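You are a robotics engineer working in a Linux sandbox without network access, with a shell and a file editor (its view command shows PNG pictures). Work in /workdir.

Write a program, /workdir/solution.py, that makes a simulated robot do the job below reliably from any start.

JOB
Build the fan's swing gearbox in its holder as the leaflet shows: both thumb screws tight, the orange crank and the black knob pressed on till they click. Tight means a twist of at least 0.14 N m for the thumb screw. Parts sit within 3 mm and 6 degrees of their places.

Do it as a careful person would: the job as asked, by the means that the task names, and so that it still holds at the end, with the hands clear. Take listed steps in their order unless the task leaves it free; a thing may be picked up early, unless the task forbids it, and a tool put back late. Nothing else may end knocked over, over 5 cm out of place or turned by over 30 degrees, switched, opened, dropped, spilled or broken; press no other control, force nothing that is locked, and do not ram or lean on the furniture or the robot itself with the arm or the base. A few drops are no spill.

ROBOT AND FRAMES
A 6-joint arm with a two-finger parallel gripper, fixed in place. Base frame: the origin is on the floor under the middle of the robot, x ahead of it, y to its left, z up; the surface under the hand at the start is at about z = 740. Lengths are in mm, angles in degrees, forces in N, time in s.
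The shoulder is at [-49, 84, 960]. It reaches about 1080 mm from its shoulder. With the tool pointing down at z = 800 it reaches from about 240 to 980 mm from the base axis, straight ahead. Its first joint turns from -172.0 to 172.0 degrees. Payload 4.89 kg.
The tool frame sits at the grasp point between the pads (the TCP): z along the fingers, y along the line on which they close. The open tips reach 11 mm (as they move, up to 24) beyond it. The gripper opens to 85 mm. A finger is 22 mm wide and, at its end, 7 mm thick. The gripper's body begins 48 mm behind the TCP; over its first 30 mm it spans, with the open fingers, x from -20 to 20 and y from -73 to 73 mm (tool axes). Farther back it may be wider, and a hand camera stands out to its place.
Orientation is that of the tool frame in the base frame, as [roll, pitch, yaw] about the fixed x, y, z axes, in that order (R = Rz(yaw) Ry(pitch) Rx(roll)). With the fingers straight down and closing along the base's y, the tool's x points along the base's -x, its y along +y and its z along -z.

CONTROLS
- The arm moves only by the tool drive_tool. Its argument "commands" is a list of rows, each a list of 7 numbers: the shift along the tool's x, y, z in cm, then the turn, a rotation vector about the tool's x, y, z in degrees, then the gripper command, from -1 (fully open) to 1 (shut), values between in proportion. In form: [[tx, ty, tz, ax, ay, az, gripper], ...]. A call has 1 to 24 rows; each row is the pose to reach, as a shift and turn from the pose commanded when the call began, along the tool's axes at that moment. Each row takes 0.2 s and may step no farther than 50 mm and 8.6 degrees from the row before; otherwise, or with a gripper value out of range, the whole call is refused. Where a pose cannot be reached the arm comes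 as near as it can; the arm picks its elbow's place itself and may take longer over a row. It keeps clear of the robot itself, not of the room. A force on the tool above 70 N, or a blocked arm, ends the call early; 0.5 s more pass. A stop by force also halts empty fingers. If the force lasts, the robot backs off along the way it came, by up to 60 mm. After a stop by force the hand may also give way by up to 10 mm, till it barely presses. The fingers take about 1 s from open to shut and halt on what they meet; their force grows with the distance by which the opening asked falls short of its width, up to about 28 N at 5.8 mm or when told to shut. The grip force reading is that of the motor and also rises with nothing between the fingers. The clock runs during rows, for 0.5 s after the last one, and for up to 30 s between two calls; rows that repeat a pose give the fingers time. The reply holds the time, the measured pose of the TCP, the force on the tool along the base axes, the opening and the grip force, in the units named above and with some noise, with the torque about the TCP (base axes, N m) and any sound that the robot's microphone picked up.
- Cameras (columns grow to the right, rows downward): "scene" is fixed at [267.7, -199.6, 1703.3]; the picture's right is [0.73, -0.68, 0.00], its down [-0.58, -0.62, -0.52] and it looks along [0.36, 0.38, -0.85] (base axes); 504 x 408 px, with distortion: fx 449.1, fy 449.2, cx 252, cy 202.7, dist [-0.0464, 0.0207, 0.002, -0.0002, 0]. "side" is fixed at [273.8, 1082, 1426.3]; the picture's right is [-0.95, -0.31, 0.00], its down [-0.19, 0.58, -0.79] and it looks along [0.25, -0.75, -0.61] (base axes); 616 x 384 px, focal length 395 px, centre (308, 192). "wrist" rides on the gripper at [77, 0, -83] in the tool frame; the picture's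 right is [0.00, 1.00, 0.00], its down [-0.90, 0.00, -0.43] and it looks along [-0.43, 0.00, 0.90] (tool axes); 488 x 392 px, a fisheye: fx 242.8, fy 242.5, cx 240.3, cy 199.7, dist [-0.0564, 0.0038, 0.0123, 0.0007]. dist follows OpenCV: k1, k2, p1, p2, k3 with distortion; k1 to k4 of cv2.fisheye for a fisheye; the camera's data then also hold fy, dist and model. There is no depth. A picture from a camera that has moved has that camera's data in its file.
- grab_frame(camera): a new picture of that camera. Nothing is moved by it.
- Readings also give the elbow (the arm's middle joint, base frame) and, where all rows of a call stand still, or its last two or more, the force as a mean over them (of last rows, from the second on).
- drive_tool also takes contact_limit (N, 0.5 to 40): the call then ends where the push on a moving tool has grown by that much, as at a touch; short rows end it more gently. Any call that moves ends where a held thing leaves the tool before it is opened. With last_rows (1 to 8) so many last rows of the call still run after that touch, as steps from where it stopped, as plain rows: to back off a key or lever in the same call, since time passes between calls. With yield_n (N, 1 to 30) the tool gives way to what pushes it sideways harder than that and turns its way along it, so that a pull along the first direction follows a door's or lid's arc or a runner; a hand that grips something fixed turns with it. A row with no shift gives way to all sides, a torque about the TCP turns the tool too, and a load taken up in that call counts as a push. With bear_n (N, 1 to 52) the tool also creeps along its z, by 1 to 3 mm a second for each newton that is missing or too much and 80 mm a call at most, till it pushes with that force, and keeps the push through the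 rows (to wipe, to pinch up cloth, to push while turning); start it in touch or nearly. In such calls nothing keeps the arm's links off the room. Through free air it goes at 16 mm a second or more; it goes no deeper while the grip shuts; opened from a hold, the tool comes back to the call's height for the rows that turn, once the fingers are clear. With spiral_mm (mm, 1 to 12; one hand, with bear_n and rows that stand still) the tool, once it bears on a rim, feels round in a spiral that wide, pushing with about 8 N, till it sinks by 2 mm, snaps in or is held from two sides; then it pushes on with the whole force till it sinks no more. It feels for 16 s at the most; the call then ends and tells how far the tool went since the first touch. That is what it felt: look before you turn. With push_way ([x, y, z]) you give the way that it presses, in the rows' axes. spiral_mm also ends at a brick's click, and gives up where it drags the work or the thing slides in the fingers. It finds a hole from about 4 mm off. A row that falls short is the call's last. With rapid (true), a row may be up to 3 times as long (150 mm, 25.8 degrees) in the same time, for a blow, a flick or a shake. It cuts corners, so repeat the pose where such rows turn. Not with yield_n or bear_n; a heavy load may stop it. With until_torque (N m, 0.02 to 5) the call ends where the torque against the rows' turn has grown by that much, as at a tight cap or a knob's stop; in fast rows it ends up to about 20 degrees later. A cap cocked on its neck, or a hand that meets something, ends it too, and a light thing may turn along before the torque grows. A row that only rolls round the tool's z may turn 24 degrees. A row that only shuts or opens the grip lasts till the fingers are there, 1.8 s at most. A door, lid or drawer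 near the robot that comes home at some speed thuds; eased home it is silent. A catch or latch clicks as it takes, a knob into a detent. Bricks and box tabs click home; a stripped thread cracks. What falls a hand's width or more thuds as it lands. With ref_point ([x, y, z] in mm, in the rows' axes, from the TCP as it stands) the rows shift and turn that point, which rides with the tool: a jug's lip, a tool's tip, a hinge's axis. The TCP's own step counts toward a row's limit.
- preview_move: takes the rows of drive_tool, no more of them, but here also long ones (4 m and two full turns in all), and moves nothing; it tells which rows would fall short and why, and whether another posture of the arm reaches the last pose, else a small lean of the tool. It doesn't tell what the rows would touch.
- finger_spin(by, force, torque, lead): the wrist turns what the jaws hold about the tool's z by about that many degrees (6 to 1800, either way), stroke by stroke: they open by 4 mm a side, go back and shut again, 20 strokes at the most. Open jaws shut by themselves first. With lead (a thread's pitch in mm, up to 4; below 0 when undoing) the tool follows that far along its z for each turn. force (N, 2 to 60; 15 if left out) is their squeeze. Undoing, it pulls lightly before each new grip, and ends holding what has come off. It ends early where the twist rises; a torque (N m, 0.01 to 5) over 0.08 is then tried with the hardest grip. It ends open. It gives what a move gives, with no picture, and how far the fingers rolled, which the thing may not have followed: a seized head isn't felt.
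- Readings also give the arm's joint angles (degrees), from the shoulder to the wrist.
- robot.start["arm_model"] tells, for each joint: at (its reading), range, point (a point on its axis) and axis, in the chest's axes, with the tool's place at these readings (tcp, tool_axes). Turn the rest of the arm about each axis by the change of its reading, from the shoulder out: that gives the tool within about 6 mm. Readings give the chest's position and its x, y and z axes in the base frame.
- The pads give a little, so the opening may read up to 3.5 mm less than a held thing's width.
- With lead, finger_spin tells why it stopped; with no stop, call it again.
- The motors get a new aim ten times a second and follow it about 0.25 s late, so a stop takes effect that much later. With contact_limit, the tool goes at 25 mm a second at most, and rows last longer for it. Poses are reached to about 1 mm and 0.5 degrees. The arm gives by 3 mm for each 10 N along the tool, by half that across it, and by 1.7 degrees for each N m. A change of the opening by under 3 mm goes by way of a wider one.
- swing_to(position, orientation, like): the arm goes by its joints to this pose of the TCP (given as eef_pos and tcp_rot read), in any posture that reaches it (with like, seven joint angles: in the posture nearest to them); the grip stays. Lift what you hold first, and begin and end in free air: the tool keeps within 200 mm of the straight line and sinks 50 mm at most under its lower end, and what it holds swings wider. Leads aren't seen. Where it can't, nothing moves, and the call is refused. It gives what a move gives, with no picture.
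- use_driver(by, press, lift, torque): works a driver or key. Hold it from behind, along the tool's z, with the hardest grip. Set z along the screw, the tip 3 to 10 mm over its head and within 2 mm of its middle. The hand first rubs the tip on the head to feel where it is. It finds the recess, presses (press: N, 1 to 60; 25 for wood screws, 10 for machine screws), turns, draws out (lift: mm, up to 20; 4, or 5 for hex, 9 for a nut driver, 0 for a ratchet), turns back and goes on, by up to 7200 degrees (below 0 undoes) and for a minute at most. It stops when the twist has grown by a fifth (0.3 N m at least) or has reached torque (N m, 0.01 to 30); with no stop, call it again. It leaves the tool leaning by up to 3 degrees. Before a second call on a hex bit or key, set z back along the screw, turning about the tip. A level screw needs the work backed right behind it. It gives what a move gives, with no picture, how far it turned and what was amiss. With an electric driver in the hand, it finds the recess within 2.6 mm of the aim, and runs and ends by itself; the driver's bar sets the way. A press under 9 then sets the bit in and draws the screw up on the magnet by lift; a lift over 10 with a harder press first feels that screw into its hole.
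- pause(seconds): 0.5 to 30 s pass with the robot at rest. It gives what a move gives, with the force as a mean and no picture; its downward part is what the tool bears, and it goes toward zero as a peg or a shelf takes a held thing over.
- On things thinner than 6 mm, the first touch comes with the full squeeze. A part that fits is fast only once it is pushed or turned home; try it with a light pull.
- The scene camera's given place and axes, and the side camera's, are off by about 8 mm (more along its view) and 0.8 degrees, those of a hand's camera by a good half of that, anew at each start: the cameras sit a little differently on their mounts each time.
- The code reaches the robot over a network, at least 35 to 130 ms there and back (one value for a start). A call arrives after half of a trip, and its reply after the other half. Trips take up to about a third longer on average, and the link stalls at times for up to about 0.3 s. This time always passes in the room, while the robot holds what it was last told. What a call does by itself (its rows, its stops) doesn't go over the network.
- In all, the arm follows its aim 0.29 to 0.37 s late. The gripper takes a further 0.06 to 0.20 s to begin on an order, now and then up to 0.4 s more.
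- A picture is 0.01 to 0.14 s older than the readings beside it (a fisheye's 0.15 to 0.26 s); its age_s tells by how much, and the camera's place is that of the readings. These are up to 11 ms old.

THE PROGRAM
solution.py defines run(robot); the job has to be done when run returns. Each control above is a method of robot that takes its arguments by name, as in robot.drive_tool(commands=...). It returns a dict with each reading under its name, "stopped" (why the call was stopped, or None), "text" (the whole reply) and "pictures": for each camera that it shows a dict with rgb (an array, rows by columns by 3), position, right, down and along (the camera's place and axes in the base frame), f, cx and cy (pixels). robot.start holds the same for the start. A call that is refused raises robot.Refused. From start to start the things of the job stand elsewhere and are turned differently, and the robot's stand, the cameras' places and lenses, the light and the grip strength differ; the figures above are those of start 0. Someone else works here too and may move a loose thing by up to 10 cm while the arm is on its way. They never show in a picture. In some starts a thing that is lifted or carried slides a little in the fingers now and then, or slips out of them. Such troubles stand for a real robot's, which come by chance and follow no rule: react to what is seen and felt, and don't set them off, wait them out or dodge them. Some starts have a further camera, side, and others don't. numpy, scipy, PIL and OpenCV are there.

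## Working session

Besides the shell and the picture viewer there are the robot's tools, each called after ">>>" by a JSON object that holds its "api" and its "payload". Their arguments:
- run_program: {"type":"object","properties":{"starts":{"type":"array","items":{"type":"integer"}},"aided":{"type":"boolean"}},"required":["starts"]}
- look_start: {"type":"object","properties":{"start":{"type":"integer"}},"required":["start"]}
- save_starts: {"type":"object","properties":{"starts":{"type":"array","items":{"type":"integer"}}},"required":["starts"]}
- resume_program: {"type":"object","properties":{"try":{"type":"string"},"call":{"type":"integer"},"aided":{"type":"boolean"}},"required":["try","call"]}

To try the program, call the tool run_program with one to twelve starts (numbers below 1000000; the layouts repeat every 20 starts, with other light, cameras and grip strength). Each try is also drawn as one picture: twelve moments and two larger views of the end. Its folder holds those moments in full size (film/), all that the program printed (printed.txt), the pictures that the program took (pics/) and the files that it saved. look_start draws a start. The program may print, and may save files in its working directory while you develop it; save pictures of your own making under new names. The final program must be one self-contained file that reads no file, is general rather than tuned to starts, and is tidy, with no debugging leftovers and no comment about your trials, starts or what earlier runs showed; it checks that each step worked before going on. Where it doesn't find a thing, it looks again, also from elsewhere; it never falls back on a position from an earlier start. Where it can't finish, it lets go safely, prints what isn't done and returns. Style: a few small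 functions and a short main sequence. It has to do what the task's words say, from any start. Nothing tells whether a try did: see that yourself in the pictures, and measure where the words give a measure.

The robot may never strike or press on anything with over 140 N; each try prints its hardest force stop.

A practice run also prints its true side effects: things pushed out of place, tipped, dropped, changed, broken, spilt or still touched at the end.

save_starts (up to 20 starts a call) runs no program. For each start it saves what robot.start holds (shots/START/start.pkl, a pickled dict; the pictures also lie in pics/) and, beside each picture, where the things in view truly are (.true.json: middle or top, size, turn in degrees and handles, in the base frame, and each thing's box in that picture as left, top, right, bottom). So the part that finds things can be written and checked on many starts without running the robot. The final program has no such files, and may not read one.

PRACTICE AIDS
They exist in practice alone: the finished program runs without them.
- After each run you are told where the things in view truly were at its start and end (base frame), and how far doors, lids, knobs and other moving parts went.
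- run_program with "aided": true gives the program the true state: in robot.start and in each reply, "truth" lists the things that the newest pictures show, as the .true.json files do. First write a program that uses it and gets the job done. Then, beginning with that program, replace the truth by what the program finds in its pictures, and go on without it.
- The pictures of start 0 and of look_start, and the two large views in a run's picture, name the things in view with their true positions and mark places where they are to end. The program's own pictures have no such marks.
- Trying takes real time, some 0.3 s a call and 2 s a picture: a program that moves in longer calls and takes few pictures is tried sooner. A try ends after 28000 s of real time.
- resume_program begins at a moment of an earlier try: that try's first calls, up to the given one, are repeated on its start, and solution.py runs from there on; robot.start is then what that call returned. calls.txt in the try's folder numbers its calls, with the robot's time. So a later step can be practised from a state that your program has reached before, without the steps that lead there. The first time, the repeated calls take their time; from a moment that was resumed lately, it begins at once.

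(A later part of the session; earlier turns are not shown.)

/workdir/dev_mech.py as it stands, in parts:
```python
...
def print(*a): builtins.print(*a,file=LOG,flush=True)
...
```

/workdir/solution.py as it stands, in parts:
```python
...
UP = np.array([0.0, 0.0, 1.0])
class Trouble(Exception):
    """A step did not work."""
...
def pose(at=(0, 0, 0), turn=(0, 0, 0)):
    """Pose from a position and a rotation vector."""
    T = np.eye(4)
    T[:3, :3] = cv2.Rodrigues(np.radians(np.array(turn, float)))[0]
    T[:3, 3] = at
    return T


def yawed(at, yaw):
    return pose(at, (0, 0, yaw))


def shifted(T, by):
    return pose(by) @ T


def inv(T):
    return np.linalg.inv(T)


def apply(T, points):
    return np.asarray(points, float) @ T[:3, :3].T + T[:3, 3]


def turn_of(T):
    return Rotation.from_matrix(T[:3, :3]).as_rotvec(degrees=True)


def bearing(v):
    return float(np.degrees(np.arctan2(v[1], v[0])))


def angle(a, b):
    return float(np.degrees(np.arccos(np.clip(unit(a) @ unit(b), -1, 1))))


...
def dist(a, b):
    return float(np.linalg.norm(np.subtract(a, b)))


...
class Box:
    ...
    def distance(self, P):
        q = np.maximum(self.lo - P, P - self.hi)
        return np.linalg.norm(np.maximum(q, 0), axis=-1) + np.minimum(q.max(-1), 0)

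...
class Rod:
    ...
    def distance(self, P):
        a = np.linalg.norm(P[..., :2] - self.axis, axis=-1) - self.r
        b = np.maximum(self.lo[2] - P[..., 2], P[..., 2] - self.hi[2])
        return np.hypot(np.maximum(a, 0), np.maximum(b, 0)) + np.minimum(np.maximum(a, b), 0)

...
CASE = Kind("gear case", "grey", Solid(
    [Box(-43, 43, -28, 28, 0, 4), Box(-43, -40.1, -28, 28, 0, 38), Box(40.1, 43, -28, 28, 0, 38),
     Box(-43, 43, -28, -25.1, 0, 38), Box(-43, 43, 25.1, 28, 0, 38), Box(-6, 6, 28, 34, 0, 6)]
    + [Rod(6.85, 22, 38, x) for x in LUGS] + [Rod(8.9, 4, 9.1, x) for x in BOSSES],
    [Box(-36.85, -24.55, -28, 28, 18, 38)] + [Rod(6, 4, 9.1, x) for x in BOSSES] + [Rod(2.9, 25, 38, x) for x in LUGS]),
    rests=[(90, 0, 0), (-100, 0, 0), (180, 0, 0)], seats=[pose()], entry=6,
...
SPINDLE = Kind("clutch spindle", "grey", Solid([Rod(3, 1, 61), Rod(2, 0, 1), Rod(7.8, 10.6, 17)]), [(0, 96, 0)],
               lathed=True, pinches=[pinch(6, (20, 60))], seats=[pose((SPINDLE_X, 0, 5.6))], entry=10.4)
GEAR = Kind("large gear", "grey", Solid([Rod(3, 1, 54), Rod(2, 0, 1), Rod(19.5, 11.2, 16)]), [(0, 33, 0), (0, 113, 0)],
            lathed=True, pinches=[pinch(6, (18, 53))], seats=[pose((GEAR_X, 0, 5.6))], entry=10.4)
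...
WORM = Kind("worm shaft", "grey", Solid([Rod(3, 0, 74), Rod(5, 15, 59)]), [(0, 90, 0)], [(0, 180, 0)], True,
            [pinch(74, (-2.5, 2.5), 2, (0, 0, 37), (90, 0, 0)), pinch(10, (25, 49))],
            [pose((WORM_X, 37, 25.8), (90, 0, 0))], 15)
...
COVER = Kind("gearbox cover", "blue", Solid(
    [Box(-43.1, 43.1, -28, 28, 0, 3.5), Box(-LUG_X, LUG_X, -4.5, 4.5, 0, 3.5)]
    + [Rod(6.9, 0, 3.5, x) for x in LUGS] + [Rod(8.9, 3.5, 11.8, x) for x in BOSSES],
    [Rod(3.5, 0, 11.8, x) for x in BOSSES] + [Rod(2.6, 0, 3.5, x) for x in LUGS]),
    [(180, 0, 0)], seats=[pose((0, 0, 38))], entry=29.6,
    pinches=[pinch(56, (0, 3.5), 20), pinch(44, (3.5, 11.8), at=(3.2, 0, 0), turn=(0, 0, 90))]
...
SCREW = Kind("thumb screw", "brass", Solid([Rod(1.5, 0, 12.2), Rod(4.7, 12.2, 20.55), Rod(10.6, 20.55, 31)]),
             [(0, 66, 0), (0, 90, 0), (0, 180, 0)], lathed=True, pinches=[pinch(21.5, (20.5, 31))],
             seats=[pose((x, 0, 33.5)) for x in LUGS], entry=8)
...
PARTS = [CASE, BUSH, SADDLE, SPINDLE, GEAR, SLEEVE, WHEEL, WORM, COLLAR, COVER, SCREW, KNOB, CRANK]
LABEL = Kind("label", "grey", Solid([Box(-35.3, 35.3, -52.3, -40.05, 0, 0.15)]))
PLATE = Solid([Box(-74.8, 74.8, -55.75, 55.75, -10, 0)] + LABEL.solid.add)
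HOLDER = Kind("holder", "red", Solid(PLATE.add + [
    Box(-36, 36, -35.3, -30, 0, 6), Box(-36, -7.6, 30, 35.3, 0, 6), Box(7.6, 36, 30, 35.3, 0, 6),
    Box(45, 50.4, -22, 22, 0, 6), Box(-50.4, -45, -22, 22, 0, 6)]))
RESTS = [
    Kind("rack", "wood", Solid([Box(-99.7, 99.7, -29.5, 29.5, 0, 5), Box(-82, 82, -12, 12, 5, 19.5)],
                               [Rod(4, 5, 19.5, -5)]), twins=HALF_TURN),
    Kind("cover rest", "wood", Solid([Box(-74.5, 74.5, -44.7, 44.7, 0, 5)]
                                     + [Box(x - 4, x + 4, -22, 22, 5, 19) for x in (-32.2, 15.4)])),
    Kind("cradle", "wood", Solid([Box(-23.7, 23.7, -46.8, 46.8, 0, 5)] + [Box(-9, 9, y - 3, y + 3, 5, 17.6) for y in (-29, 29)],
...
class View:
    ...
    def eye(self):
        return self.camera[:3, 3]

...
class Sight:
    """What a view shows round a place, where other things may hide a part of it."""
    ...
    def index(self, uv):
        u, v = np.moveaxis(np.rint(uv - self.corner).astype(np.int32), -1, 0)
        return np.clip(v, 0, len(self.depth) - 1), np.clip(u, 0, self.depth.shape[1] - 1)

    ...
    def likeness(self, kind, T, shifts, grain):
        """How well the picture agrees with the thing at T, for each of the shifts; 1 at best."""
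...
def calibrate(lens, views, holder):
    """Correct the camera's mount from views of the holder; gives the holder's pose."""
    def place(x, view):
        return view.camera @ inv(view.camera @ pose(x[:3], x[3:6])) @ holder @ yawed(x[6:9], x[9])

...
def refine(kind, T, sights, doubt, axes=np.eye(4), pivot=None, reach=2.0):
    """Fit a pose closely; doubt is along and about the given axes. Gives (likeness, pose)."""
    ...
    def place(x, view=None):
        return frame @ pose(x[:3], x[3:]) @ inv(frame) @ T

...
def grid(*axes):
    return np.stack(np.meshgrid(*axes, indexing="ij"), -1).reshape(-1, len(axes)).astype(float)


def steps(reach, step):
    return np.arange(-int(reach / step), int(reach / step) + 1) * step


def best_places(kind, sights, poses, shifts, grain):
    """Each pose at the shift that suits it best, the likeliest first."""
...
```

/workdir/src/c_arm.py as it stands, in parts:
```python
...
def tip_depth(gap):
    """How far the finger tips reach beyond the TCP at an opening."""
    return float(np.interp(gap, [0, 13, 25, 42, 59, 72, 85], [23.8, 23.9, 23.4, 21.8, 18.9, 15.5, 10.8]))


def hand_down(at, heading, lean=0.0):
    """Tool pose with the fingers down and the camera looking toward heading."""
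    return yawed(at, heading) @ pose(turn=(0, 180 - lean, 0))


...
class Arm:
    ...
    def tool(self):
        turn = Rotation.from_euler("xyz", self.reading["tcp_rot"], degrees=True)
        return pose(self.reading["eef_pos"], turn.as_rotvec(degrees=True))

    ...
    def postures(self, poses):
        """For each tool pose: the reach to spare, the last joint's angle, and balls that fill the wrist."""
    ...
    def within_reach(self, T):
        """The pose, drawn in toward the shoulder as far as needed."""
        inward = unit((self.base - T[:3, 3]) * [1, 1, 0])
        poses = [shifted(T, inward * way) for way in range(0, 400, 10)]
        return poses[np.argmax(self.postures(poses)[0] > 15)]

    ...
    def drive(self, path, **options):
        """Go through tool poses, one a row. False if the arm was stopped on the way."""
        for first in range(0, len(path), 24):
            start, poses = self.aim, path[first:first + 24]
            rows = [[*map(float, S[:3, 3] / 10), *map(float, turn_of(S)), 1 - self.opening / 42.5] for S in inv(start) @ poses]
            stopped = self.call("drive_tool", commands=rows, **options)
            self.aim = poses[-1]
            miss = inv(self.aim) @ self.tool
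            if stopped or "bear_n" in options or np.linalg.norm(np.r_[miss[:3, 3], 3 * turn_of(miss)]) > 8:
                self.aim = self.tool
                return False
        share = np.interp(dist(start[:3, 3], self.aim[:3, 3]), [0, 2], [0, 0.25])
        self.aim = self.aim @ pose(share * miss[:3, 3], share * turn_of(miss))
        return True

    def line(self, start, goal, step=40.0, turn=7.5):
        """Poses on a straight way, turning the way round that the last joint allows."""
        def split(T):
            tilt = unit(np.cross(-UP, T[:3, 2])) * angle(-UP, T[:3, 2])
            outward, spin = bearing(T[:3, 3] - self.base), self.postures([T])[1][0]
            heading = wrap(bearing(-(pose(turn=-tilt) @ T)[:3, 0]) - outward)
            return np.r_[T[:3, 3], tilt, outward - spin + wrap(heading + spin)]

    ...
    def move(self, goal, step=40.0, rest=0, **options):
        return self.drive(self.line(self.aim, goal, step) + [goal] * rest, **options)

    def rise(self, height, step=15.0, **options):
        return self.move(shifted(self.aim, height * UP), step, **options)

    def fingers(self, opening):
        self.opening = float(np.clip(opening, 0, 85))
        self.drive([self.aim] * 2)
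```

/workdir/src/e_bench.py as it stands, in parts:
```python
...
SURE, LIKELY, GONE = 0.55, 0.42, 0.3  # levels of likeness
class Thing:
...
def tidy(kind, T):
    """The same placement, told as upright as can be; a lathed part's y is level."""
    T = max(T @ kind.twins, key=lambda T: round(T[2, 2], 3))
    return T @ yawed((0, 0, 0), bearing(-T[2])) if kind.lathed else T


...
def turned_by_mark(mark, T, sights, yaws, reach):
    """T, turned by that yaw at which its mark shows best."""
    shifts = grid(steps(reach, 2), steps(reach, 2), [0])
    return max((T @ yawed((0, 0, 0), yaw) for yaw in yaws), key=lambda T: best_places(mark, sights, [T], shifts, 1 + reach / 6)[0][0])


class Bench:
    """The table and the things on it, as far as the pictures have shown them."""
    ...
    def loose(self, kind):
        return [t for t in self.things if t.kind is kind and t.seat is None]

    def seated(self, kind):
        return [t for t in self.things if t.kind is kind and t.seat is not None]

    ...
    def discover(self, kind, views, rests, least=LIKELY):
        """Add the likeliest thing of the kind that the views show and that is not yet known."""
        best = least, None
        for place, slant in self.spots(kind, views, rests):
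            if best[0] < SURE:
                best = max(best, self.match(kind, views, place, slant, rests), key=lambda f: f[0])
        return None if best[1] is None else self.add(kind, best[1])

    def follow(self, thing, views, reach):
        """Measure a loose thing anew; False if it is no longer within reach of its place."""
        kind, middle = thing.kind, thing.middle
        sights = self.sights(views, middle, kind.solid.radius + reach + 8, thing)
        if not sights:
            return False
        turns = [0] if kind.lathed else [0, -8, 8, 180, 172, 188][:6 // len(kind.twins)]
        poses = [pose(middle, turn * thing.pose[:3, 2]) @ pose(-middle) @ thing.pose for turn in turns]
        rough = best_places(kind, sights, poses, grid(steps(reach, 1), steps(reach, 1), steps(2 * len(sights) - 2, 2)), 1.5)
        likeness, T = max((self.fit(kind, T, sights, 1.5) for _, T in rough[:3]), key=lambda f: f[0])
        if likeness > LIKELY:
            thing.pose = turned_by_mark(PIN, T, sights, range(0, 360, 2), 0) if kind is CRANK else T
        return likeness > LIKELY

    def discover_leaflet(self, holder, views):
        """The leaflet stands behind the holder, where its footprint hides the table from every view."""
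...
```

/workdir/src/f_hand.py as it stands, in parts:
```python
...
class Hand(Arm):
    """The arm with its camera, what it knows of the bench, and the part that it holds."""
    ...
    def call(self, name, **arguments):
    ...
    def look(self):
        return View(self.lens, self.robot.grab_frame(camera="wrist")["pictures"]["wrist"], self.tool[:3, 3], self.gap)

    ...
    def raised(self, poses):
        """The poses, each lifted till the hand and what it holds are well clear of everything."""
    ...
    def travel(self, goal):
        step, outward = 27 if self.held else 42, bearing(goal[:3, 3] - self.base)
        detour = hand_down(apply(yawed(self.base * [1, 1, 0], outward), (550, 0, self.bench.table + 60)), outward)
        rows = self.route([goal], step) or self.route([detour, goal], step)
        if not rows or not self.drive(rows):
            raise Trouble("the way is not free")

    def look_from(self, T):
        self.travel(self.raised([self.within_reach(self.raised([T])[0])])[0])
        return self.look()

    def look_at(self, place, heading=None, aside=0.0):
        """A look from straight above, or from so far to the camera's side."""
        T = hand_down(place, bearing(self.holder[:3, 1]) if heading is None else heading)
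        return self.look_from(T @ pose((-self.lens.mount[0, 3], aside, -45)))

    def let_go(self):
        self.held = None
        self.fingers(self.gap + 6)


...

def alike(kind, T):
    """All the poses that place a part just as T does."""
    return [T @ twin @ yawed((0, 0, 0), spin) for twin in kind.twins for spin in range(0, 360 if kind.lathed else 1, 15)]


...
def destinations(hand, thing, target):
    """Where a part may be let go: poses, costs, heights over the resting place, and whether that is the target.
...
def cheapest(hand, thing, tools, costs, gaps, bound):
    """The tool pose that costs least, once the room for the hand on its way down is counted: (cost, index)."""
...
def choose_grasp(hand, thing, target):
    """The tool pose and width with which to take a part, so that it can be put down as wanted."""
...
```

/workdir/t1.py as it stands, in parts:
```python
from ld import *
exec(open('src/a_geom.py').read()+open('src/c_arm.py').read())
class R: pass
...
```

```bash
cd /workdir && python3 - <<'E'
s=open('src/e_bench.py').read()
s=s.replace('''"""Measure a loose thing anew; False if it is no longer within reach of its place."""''','''"""Measure a loose thing anew, within reach of where it was. Gives its likeness."""''')
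s=s.replace('''        if not sights:
            return False''','''        if not sights:
            return 0''').replace("        return likeness > LIKELY\n","        return likeness\n")
open('src/e_bench.py','w').write(s)
s=open('src/c_arm.py').read()
s=s.replace('''            miss = inv(self.aim) @ self.tool
            if stopped or''','''            miss = inv(self.aim) @ self.tool
            if "on the row's line" in (stopped or ""):
                way = [T for a, b in zip([start, *poses], poses) for T in self.line(a, b, 0.2, 0.2)]
                self.aim = way[np.linalg.norm((way - self.tool) * [20, 20, 20, 1], axis=(1, 2)).argmin()]
                return False
            if stopped or''')
open('src/c_arm.py','w').write(s)
E
cat > src/g_job.py <<'E'


# ---------------------------------------------------------------- looking round

def look_from_high(hand, place, heading, lean=0.0):
    """A look from a height at which the hand clears everything on the table."""
    hand.move(hand.within_reach(hand_down((*place[:2], hand.bench.table + 300), heading, lean)), rest=2)
    return hand.look()


def find_holder(hand):
    """Sweep round the robot till the holder is seen. Gives its rough pose."""
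    bench, first = hand.bench, bearing(hand.tool[:3, 3] - hand.base)
    look_from_high(hand, hand.tool[:3, 3], first)
    for heading in first + np.array([0, 30, -30, 60, -60, 90, -90]):
        view = look_from_high(hand, apply(yawed(hand.base, heading), (560, 0, 0)), heading)
        rough = Bench().discover(HOLDER, [view], HOLDER.rests)
        if rough:
            view = look_from_high(hand, rough.middle, heading)
            holder = Bench().discover(HOLDER, [view], HOLDER.rests)
            if holder and dist(holder.middle, rough.middle) < 30:
                return turned_by_mark(LABEL, holder.pose, bench.sights([view], holder.middle, 120), (0, 180), 6)
    raise Trouble("the holder is not to be seen")


def survey_views(hand):
    """Pictures that cover the table round the holder."""
    places = [(x, -90, 160) for x in (-330, -110, 110, 300)] + [(x, 130, 160) for x in (300, 110, -110, -330)]
    return [hand.look_from(hand_down(place, bearing(hand.holder[:3, 1]))) for place in apply(hand.holder, places)]


def note_fixtures(hand, views):
    bench = hand.bench
    bench.things, bench.table = [Thing(HOLDER, hand.holder), Thing(LABEL, hand.holder)], hand.holder[2, 3] + PLATE.lo[2]
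    bench.discover_leaflet(hand.holder, views)


def survey(hand):
    """Find the holder, calibrate the camera on it, and note where everything lies."""
    bench, hand.holder = hand.bench, find_holder(hand)
    outward, ahead = bearing(hand.holder[:3, 3] - hand.base), bearing(hand.holder[:3, 1])
    high = [look_from_high(hand, apply(hand.holder, (x, 60, 0)), ahead, 15) for x in (150, -150)]
    note_fixtures(hand, high)
    wide = survey_views(hand)
    close = [hand.look_from(hand_down(hand.holder[:3, 3], outward + turn, lean) @ pose((-40, 0, -height)))
             for turn, lean, height in ((0, 0, 150), (-130, 0, 90), (-80, 25, 85), (0, 25, 85), (80, 25, 85), (120, 0, 90))]
    hand.holder = calibrate(hand.lens, high + wide + close, hand.holder)
    note_fixtures(hand, wide)
    for kind in RESTS + sorted(PARTS, key=lambda k: -np.prod(k.solid.hi - k.solid.lo)):
        for _ in kind.seats or [None]:
            bench.discover(kind, wide, kind.rests[kind is WORM:][:1])
    for kind in PARTS:
        for _ in kind.seats[len(bench.loose(kind)):]:
            bench.discover(kind, wide, kind.rests)


def locate(hand, kind, thing=None):
    """Measure a loose part from close above, and seek it if it is not where it was. Gives it with the views."""
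    bench = hand.bench
    for _ in range(4):
        thing = thing or next(iter(bench.loose(kind)), None) or bench.discover(kind, survey_views(hand), kind.rests)
        if thing:
            views = [hand.look_at(thing.middle)]
            if bench.follow(thing, views, 5) < SURE:
                views += [hand.look_at(thing.middle, aside=aside) for aside in (-70, 70)]
                bench.things.remove(thing)
                thing = bench.discover(kind, views, kind.rests)
            if thing:
                return thing, views
    raise Trouble("it is not to be found")


def measure_works(hand, views):
    """Measure the case, which has play in the holder, and the lean of the shafts in it."""
    def sights(thing):
        others = [t for t in hand.bench.things if t not in (thing, hand.held)]
        return [Sight(view, thing.middle, thing.kind.solid.radius + 8,
                      others + ([Thing(hand.held.kind, view.tool @ hand.grip)] if hand.held else [])) for view in views]

    bench = hand.bench
    for case in bench.seated(CASE):
        case.pose = refine(CASE, case.pose, sights(case), [1, 1, 1e-3, 1e-3, 1e-3, 1])[1]
        for thing in bench.things:
            if thing.seat is not None:
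                thing.pose = case.pose @ thing.seat
    for shaft in bench.seated(SPINDLE) + bench.seated(GEAR):
        play, seen = 1 if bench.seated(COVER) else 5, sights(shaft)
        leans = [shaft.pose @ pose(turn=turn) for turn in grid(steps(play, 1), steps(play, 1), [0]) if dist(turn, 0) <= play]
        rough = best_places(shaft.kind, seen, leans, np.zeros((1, 3)), 1)[0][1]
        shaft.pose = refine(shaft.kind, rough, seen, [0.1, 0.1, 1e-3, 1, 1, 1e-3], pivot=(0, 0, 5), reach=1)[1]


def measure_grip(hand, view):
    """Measure how the part sits in the fingers; it can slide and turn only along the pads."""
    thing, T = hand.held, view.tool @ hand.grip
    sights = [Sight(view, thing.middle, thing.kind.solid.radius + 15, [])]
    kept = refine(thing.kind, T, sights, [0.3, 0.1, 0.01, 0.05, 0.1, 0.5], view.tool, reach=1)
    hand.grip = inv(view.tool) @ kept[1]


# ---------------------------------------------------------------- moving a part

PECKS = [np.zeros(3)] + [apply(yawed((0, 0, 0), 137.5 * n), (0.55 * n ** 0.5, 0, 0)) for n in range(1, 16)]


def target_of(hand, seat):
    if seat is not None:
        return next((case.pose for case in hand.bench.seated(CASE)), hand.holder) @ seat


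def take(hand, thing, views, seat):
    """Grasp a part so that it can go to its seat, after a last look at it."""
    for _ in range(3):
        grasp, width = choose_grasp(hand, thing, target_of(hand, seat))
        hand.opening, before = min(width + 10, 85), Thing(thing.kind, thing.pose)
        hand.travel(hand.raised([grasp])[0])
        views = views[-2:] + [hand.look()]
        if hand.bench.follow(thing, views, 3) < LIKELY:
            raise Trouble("it has moved")
        thing.pose = min(alike(thing.kind, thing.pose, 1), key=lambda T: dist(T[:3, :3], before.pose[:3, :3]))
        if dist(thing.middle, before.middle) < 2.5 and dist(turn_of(thing.pose @ inv(before.pose)), 0) < 6:
            break
    grasp = thing.pose @ inv(before.pose) @ grasp
    hand.move(shifted(grasp, (hand.aim[2, 3] - grasp[2, 3] - 8) * UP))
    if not hand.move(grasp, 5, 1, contact_limit=4) and dist(hand.tool[:3, 3], grasp[:3, 3]) > 1.5:
        raise Trouble("the fingers met something")
    hand.fingers(0)
    if not -4 < hand.gap - width < 2.5:
        hand.fingers(max(hand.gap, width) + 8)
        raise Trouble("the fingers didn't close on it")
    grip = inv(hand.tool) @ thing.pose
    grip[1, 3] = (inv(grasp) @ thing.pose)[1, 3]
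    hand.held, hand.grip, hand.width = thing, grip, width


def choose_end(hand, seat):
    """Where to let the held part go: its pose there, its height over its rest, and whether that is the seat."""
    ends, costs, drops, final = destinations(hand, hand.held, target_of(hand, seat))
    tools = ends @ inv(hand.grip)
    costs = costs + 0.3 * np.linalg.norm((tools - hand.aim)[:, :3, :3], axis=(1, 2))
    end = cheapest(hand, hand.held, tools, costs, (hand.width, hand.width + 6), np.inf)[1]
    if end is None:
        raise Trouble("there is no way to put it down")
    return shifted(ends[end], -drops[end] * UP), drops[end], final[end]


def way_in(hand, kind, end):
    """Heights over the seat, each with the offset that lines the part up with a leaning shaft there."""
    way = [(0, 0, 0)]
    for shaft in hand.bench.seated(GEAR) + hand.bench.seated(SPINDLE):
        top = apply(shaft.pose, shaft.kind.solid.hi * UP)
        plumb = apply(target_of(hand, shaft.seat), shaft.kind.solid.hi * UP)
        if kind is COVER or dist(plumb[:2], end[:2, 3]) < 3:
            way += [(*(top - plumb)[:2], top[2] - end[2, 3] + more) for more in (-2.5, 1.5)]
    return np.array(way, float)


def lower(hand, end, drop):
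    """Lower the held part into its seat by feel, trying round about wherever it is held up."""
    def tool_at(height, aside):
        return shifted(goal, aside + [np.interp(height, way[:, 2], way[:, 0]), np.interp(height, way[:, 2], way[:, 1]), height])

    kind = hand.held.kind
    goal, way = end @ inv(hand.grip), way_in(hand, kind, end)
    height = lowest = kind.entry
    centre, tries = np.zeros(3), 0
    hand.move(tool_at(hand.aim[2, 3] - goal[2, 3], centre), 8)
    while tries < len(PECKS):
        aside = centre + PECKS[tries]
        hand.move(tool_at(height + 3, aside), 5, 1, contact_limit=5)
        heights = np.linspace(hand.aim[2, 3] - goal[2, 3], drop or -1.5, 3 + int((height - drop) / 1.5 + 2))[1:]
        hand.drive([tool_at(h, aside) for h in heights], contact_limit=3)
        height = hand.tool[2, 3] - goal[2, 3]
        if height < drop + 1.2:
            return True
        if height < lowest - 2:
            centre, lowest, tries = aside, height, 0
        tries += 1
        hand.rise(2.5)
    return False


def put(hand, seat):
    """Put the held part into its seat or, where this grasp won't do, on the table. True if it is seated."""
    thing = hand.held
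    end, drop, final = choose_end(hand, seat)
    if final:
        heading = bearing(-(end @ inv(hand.grip))[:3, 0])
        views = [hand.look_at(end[:3, 3] + thing.kind.entry * UP, heading)]
        hand.travel(hand.raised([shifted(end, thing.kind.entry * UP) @ inv(hand.grip)])[0])
        views.append(hand.look())
        measure_grip(hand, views[-1])
        measure_works(hand, views)
        end, drop, final = choose_end(hand, seat)
    if not final:
        goal = shifted(end, (drop or -1) * UP) @ inv(hand.grip)
        hand.travel(hand.raised([goal])[0])
        hand.move(goal, 3, contact_limit=2.5)
    elif not lower(hand, end, drop):
        raise Trouble("it doesn't go in")
    hand.let_go()
    thing.pose, thing.seat = end, seat if final else None
    return final


def is_seated(hand, thing):
    view = hand.look_from(hand.aim)
    return True


def in_the_way(hand, kind, seat):
    """A loose part that lies where this one has to go."""
    points = np.vstack([apply(shifted(target_of(hand, seat), lift * UP), kind.solid.points) for lift in (0, 10, 20)])
    return next((t for other in PARTS for t in hand.bench.loose(other)
                 if other is not kind and other.solid.distance(apply(inv(t.pose), points)).min() < 4), None)


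def install(hand, kind, seat):
    for _ in range(10):
        try:
            if not hand.held:
                blocker = in_the_way(hand, kind, seat)
                goal = None if blocker else seat
                thing, views = locate(hand, blocker.kind if blocker else kind, blocker)
                take(hand, thing, views, goal)
            if put(hand, goal) and is_seated(hand, thing):
                return
        except Trouble as trouble:
            print(f"The {kind.name}: {trouble}.")
            goal = None
    raise Trouble(f"the {kind.name} could not be fitted")


# ---------------------------------------------------------------- the screws

def tighten(hand, screw):
    """Run a thumb screw down in long strokes, then twist it tight."""
    def rolled(spin, sunk):
        return shifted(level, -sunk * UP) @ yawed((0, 0, 0), spin)

    level = hand_down(apply(screw.pose, (0, 0, 19.5 + tip_depth(21.5))), bearing(screw.middle - hand.base))
    level, sunk = level @ yawed((0, 0, 0), -hand.postures([level])[1][0]), 0.0
    hand.opening = 30
    hand.travel(hand.raised([rolled(-150, 0)])[0])
    if not hand.move(rolled(-150, 0), 5, contact_limit=4):
        raise Trouble("the fingers met something")
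    for _ in range(12):
        hand.fingers(17.5)
        free = hand.drive([rolled(spin, sunk + (spin + 150) / 360 * 0.7) for spin in range(-135, 151, 15)], until_torque=0.08)
        sunk = min(sunk + 0.58, 4.2)
        hand.fingers(30)
        back = np.linspace(hand.postures([hand.aim])[1][0], -150 if free else 0, 15)
        hand.drive([hand.aim @ yawed((0, 0, 0), spin - back[0]) for spin in back[1:]] + [rolled(back[-1], sunk)])
        if not free:
            break
    tight = 0
    for _ in range(8):
        stopped = hand.call("finger_spin", by=200, force=60, torque=0.2, lead=0.7)
        hand.aim = hand.tool
        tight = tight + 1 if "rose to the torque" in (stopped or "") else 0
        if tight == 2:
            return
    raise Trouble("a thumb screw doesn't get tight")


def run(robot):
    hand = Hand(robot)
    try:
        survey(hand)
        for kind in PARTS:
            for seat in kind.seats:
                install(hand, kind, seat)
            if kind is SCREW:
                for screw in hand.bench.seated(SCREW):
                    tighten(hand, screw)
    except Trouble as trouble:
        print(f"Not done: {trouble}.")
    hand.rise(100)
E
python3 - <<'E'
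s=open('/workdir/src/f_hand.py').read()
s=s.replace("def alike(kind, T):","def alike(kind, T, step=15):").replace("else 1, 15)]","else 1, step)]")
open('/workdir/src/f_hand.py','w').write(s)
E
cat > dev_log.py <<'E'


# ================= development wrapper
import pickle, time, traceback
_LOG=[]; _V=[]; _S={'truth':[], 'ctx':[]}
np.set_printoptions(precision=2,suppress=True,linewidth=200)
def _log(*a):
    h=_S.get('hand'); _LOG.append(f"[{_S.get('n',0)} {h.reading['time_s'] if h else 0:.0f}s] "+' '*len(_S['ctx'])+' '.join(str(x) for x in a))
def _state(h): return dict(things=[(t.kind.name,t.pose.copy(),t.seat) for t in h.bench.things],held=h.bench.things.index(h.held) if h.held else None,grip=h.grip,width=h.width,table=h.bench.table,holder=h.holder,mount=h.lens.mount,aim=h.aim)
def _err(t):
    c=[u for u in _S['truth'] if u['name']==t.kind.name]
    if not c: return ''
    u=min(c,key=lambda u:dist(u['centre'],t.middle)); return f"err {(t.middle-u['centre']).round(1)} tilt {angle(tidy(t.kind,t.pose)[:3,2],UP):.0f}/{u['tilt']}"+('' if t.kind.lathed else f" yaw {bearing(t.pose[:3,0]):.0f}/{u['yaw']:.0f}")
class _Robot:
    def __init__(s,r): s.r=r; s.start=r.start; s.Refused=r.Refused
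    def __getattr__(s,n):
        def f(**k):
            r=getattr(s.r,n)(**k); _S['n']=_S.get('n',0)+1; h=_S['hand']
            if r.get('truth'): _S['truth']=r['truth']
            if n=='grab_frame':
                pic=dict(r['pictures']['wrist']); pic['png']=cv2.imencode('.png',pic.pop('rgb'))[1]
                _V.append(dict(tag=tuple(_S['ctx']),n=_S['n'],pic=pic,reading={k:v for k,v in h.reading.items() if k not in('pictures','truth')},truth=r.get('truth',[]),state=_state(h)))
            elif r['stopped'] or r.get('heard') or 'lower' in _S['ctx'][-1:] and k.get('contact_limit')!=5 and 'contact_limit' in k or n!='drive_tool':
                t=h.held; p=''
                if t:
                    T=pose(r['eef_pos'],Rotation.from_euler('xyz',r['tcp_rot'],degrees=True).as_rotvec(degrees=True))@h.grip
                    p=f"at {apply(inv(target_of(h,np.eye(4))),T[:3,3]).round(2)} "+_err(Thing(t.kind,T))
                _log('  >',n[:6],p,'F',r['ft_force'],'gap',r['finger_gap'],r.get('heard',''),r.get('fingers rolled',''),(r['stopped'] or '').replace('stopped in ','').replace('the force on the tool changed by as much as was asked','touch').split('; the comm')[0][:90])
            return r
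        return f
def _wrap(name,after=None,owner=None):
    f=getattr(owner,name) if owner else globals()[name]
    def g(*a,**k):
        _S['ctx'].append(name if name!='install' else a[1].name); t=time.process_time()
        if name=='install': _log('==',a[1].name)
        try: r=f(*a,**k)
        except Trouble as e:
            if not hasattr(e,'told'): e.told=1; _log('TROUBLE',name,e)
            raise
        finally: _S['ctx'].pop()
        if after: _log(name,f'v{len(_V)-1}',after(r,*a,**k),f'cpu {time.process_time()-t:.0f}' if time.process_time()-t>4 else '')
        return r
    if owner: setattr(owner,name,g)
    else: globals()[name]=g
_init=Hand.__init__
def _i(s,r): _S['hand']=s; _init(s,r)
Hand.__init__=_i
_wrap('install'); _wrap('survey',lambda r,h:f"{h.holder[:3,3]} {bearing(h.holder[:3,0]):.2f}"); _wrap('locate'); _wrap('put'); _wrap('tighten',lambda r,h,s:_err(s))
_wrap('take',lambda r,h,t,*a:f"w {h.width} gap {h.gap} gf {h.reading['grip_force']} lean {angle(h.tool[:3,2],-UP):.0f} tip {apply(inv(h.grip),(0,0,tip_depth(h.width))).round(1)} "+_err(t))
_wrap('lower',lambda r,h,e,d:f"{r} drop {d}")
_wrap('is_seated',lambda r,h,t:f"{r} "+_err(t))
_wrap('choose_end',lambda r,h,s:f"drop {r[1]} final {r[2]} head {bearing(-(inv(h.holder)@r[0]@inv(h.grip))[:3,0]):.0f} lean {angle((r[0]@inv(h.grip))[:3,2],-UP):.0f}")
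_wrap('measure_grip',lambda r,h,v:f"{r} mid {apply(h.grip,h.held.kind.solid.middle)} "+_err(Thing(h.held.kind,h.tool@h.grip)))
_wrap('measure_works',lambda r,h,v:' | '.join(f"{t.kind.name.split()[-1]} {apply(inv(h.holder if t.kind is CASE else target_of(h,t.seat))@t.pose,t.kind.solid.hi*UP)[:2]} {bearing((inv(h.holder)@t.pose)[:3,0]):.1f} "+_err(t).split(']')[-1] for k in(CASE,SPINDLE,GEAR) for t in h.bench.seated(k)))
_wrap('follow',lambda r,b,t,*a:f"{r:.2f} "+_err(t),Bench)
_wrap('discover',lambda r,b,k,*a:f"{k.name} "+(_err(r) if r else 'NONE'),Bench)
_run=run
def run(robot):
    try: _run(_Robot(robot))
    except Exception: _log(traceback.format_exc()); print(traceback.format_exc()[-600:])
    finally:
        _log('cpu',time.process_time()); open('log.txt','w').write('\n'.join(_LOG)+'\n'); pickle.dump(dict(views=_V,state=_state(_S['hand']),truth=_S['truth']),open('data.pkl','wb'))
E
cat > mk.sh <<'E'
cat /workdir/src/[a-z]_*.py $@ > /workdir/solution.py
E
sh mk.sh dev_log.py; python3 -c "import solution"
```

```text
(no output)
```

>>> {"api": "run_program", "payload": {"starts": [0,7], "aided": true}}

```text
start 0: the program ran to its end; ended at 984 s after 462 calls; force stops 0; side effects: none; picture: runs/015_start0/film.png
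truly, at the start (base frame, mm): gear case middle [441.0, 519.0, 759.0], turned 129.0 degrees; brass bush middle [723.0, 156.0, 746.0], turned -82.0 degrees; brass bush middle [361.0, 199.0, 746.0], turned -68.0 degrees; worm saddle middle [611.0, 528.0, 750.0], turned -69.0 degrees; worm saddle middle [587.0, 616.0, 750.0], turned -35.0 degrees; large gear middle [498.0, 225.0, 767.0], turned 86.0 degrees; clutch spindle middle [700.0, 30.0, 780.0], turned -90.0 degrees; worm wheel middle [834.0, 76.0, 743.0], turned 34.0 degrees; clutch collar middle [610.0, 377.0, 743.0], turned -71.0 degrees; gear sleeve middle [772.0, -116.0, 747.0], turned 51.0 degrees; worm shaft middle [660.0, 591.0, 756.0], turned -90.0 degrees; gearbox cover middle [547.0, 687.0, 746.0], turned -168.0 degrees; thumb screw middle [466.0, 47.0, 755.0], turned 175.0 degrees; thumb screw middle [625.0, -7.0, 755.0], turned -27.0 degrees; pull knob middle [470.0, 329.0, 751.0], turned -22.0 degrees; swing crank middle [492.0, 158.0, 749.0], turned 53.0 degrees
truly, at the end (base frame, mm): gear case middle [613.0, 250.0, 769.0], turned -90.0 degrees; worm saddle middle [583.0, 280.0, 778.0], turned -90.0 degrees; worm saddle middle [636.0, 281.0, 778.0], turned 90.0 degrees; large gear middle [611.0, 234.0, 783.0], turned 113.0 degrees; clutch spindle middle [610.0, 260.0, 787.0], turned -82.0 degrees; worm wheel middle [610.0, 260.0, 776.0], turned 72.0 degrees; clutch collar middle [611.0, 260.0, 783.0], turned -43.0 degrees; worm shaft middle [609.0, 280.0, 776.0], turned -89.0 degrees; gearbox cover middle [611.0, 250.0, 794.0], turned -90.0 degrees; thumb screw middle [610.0, 301.0, 794.0], turned 140.0 degrees; thumb screw middle [610.0, 199.0, 794.0], turned -64.0 degrees; pull knob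 middle [610.0, 260.0, 819.0], turned -17.0 degrees; swing crank middle [611.0, 234.0, 809.0], turned -89.0 degrees; leaflet middle [891.0, 356.0, 873.0], turned -93.0 degrees
The clutch spindle: it doesn't go in.

start 7: the program ran to its end; ended at 872 s after 405 calls; force stops 0; side effects: none; picture: runs/015_start7/film.png
truly, at the start (base frame, mm): gear case middle [504.0, 543.0, 759.0], turned 160.0 degrees; brass bush middle [567.0, 147.0, 746.0], turned 36.0 degrees; brass bush middle [411.0, 249.0, 746.0], turned -86.0 degrees; worm saddle middle [586.0, 421.0, 750.0], turned 108.0 degrees; worm saddle middle [659.0, 744.0, 750.0], turned 16.0 degrees; large gear middle [556.0, -48.0, 767.0], turned -116.0 degrees; clutch spindle middle [700.0, 80.0, 780.0], turned -90.0 degrees; worm wheel middle [725.0, 395.0, 743.0], turned -95.0 degrees; clutch collar middle [624.0, 438.0, 743.0], turned 22.0 degrees; gear sleeve middle [408.0, 155.0, 747.0], turned 7.0 degrees; worm shaft middle [660.0, 641.0, 756.0], turned -90.0 degrees; gearbox cover middle [724.0, 274.0, 746.0], turned -2.0 degrees; thumb screw middle [516.0, 205.0, 755.0], turned 3.0 degrees; thumb screw middle [484.0, 156.0, 755.0], turned 134.0 degrees; pull knob middle [524.0, 408.0, 751.0], turned 130.0 degrees; swing crank middle [608.0, 82.0, 749.0], turned 31.0 degrees
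truly, at the end (base frame, mm): gear case middle [613.0, 300.0, 769.0], turned -90.0 degrees; brass bush middle [610.0, 283.0, 760.0], turned 68.0 degrees; brass bush middle [610.0, 310.0, 760.0], turned -91.0 degrees; worm saddle middle [636.0, 330.0, 778.0], turned 90.0 degrees; worm saddle middle [583.0, 330.0, 778.0], turned 90.0 degrees; large gear middle [610.0, 283.0, 783.0], turned -139.0 degrees; clutch spindle middle [610.0, 310.0, 787.0], turned -92.0 degrees; worm wheel middle [610.0, 310.0, 776.0], turned -91.0 degrees; clutch collar middle [610.0, 310.0, 783.0], turned 52.0 degrees; gear sleeve middle [610.0, 283.0, 779.0], turned 69.0 degrees; worm shaft middle [609.0, 330.0, 776.0], turned -90.0 degrees; gearbox cover middle [610.0, 300.0, 794.0], turned -90.0 degrees; thumb screw middle [610.0, 351.0, 794.0], turned -39.0 degrees; thumb screw middle [610.0, 249.0, 794.0], turned 142.0 degrees; pull knob middle [610.0, 310.0, 819.0], turned 122.0 degrees; swing crank middle [610.0, 283.0, 809.0], turned -90.0 degrees
```

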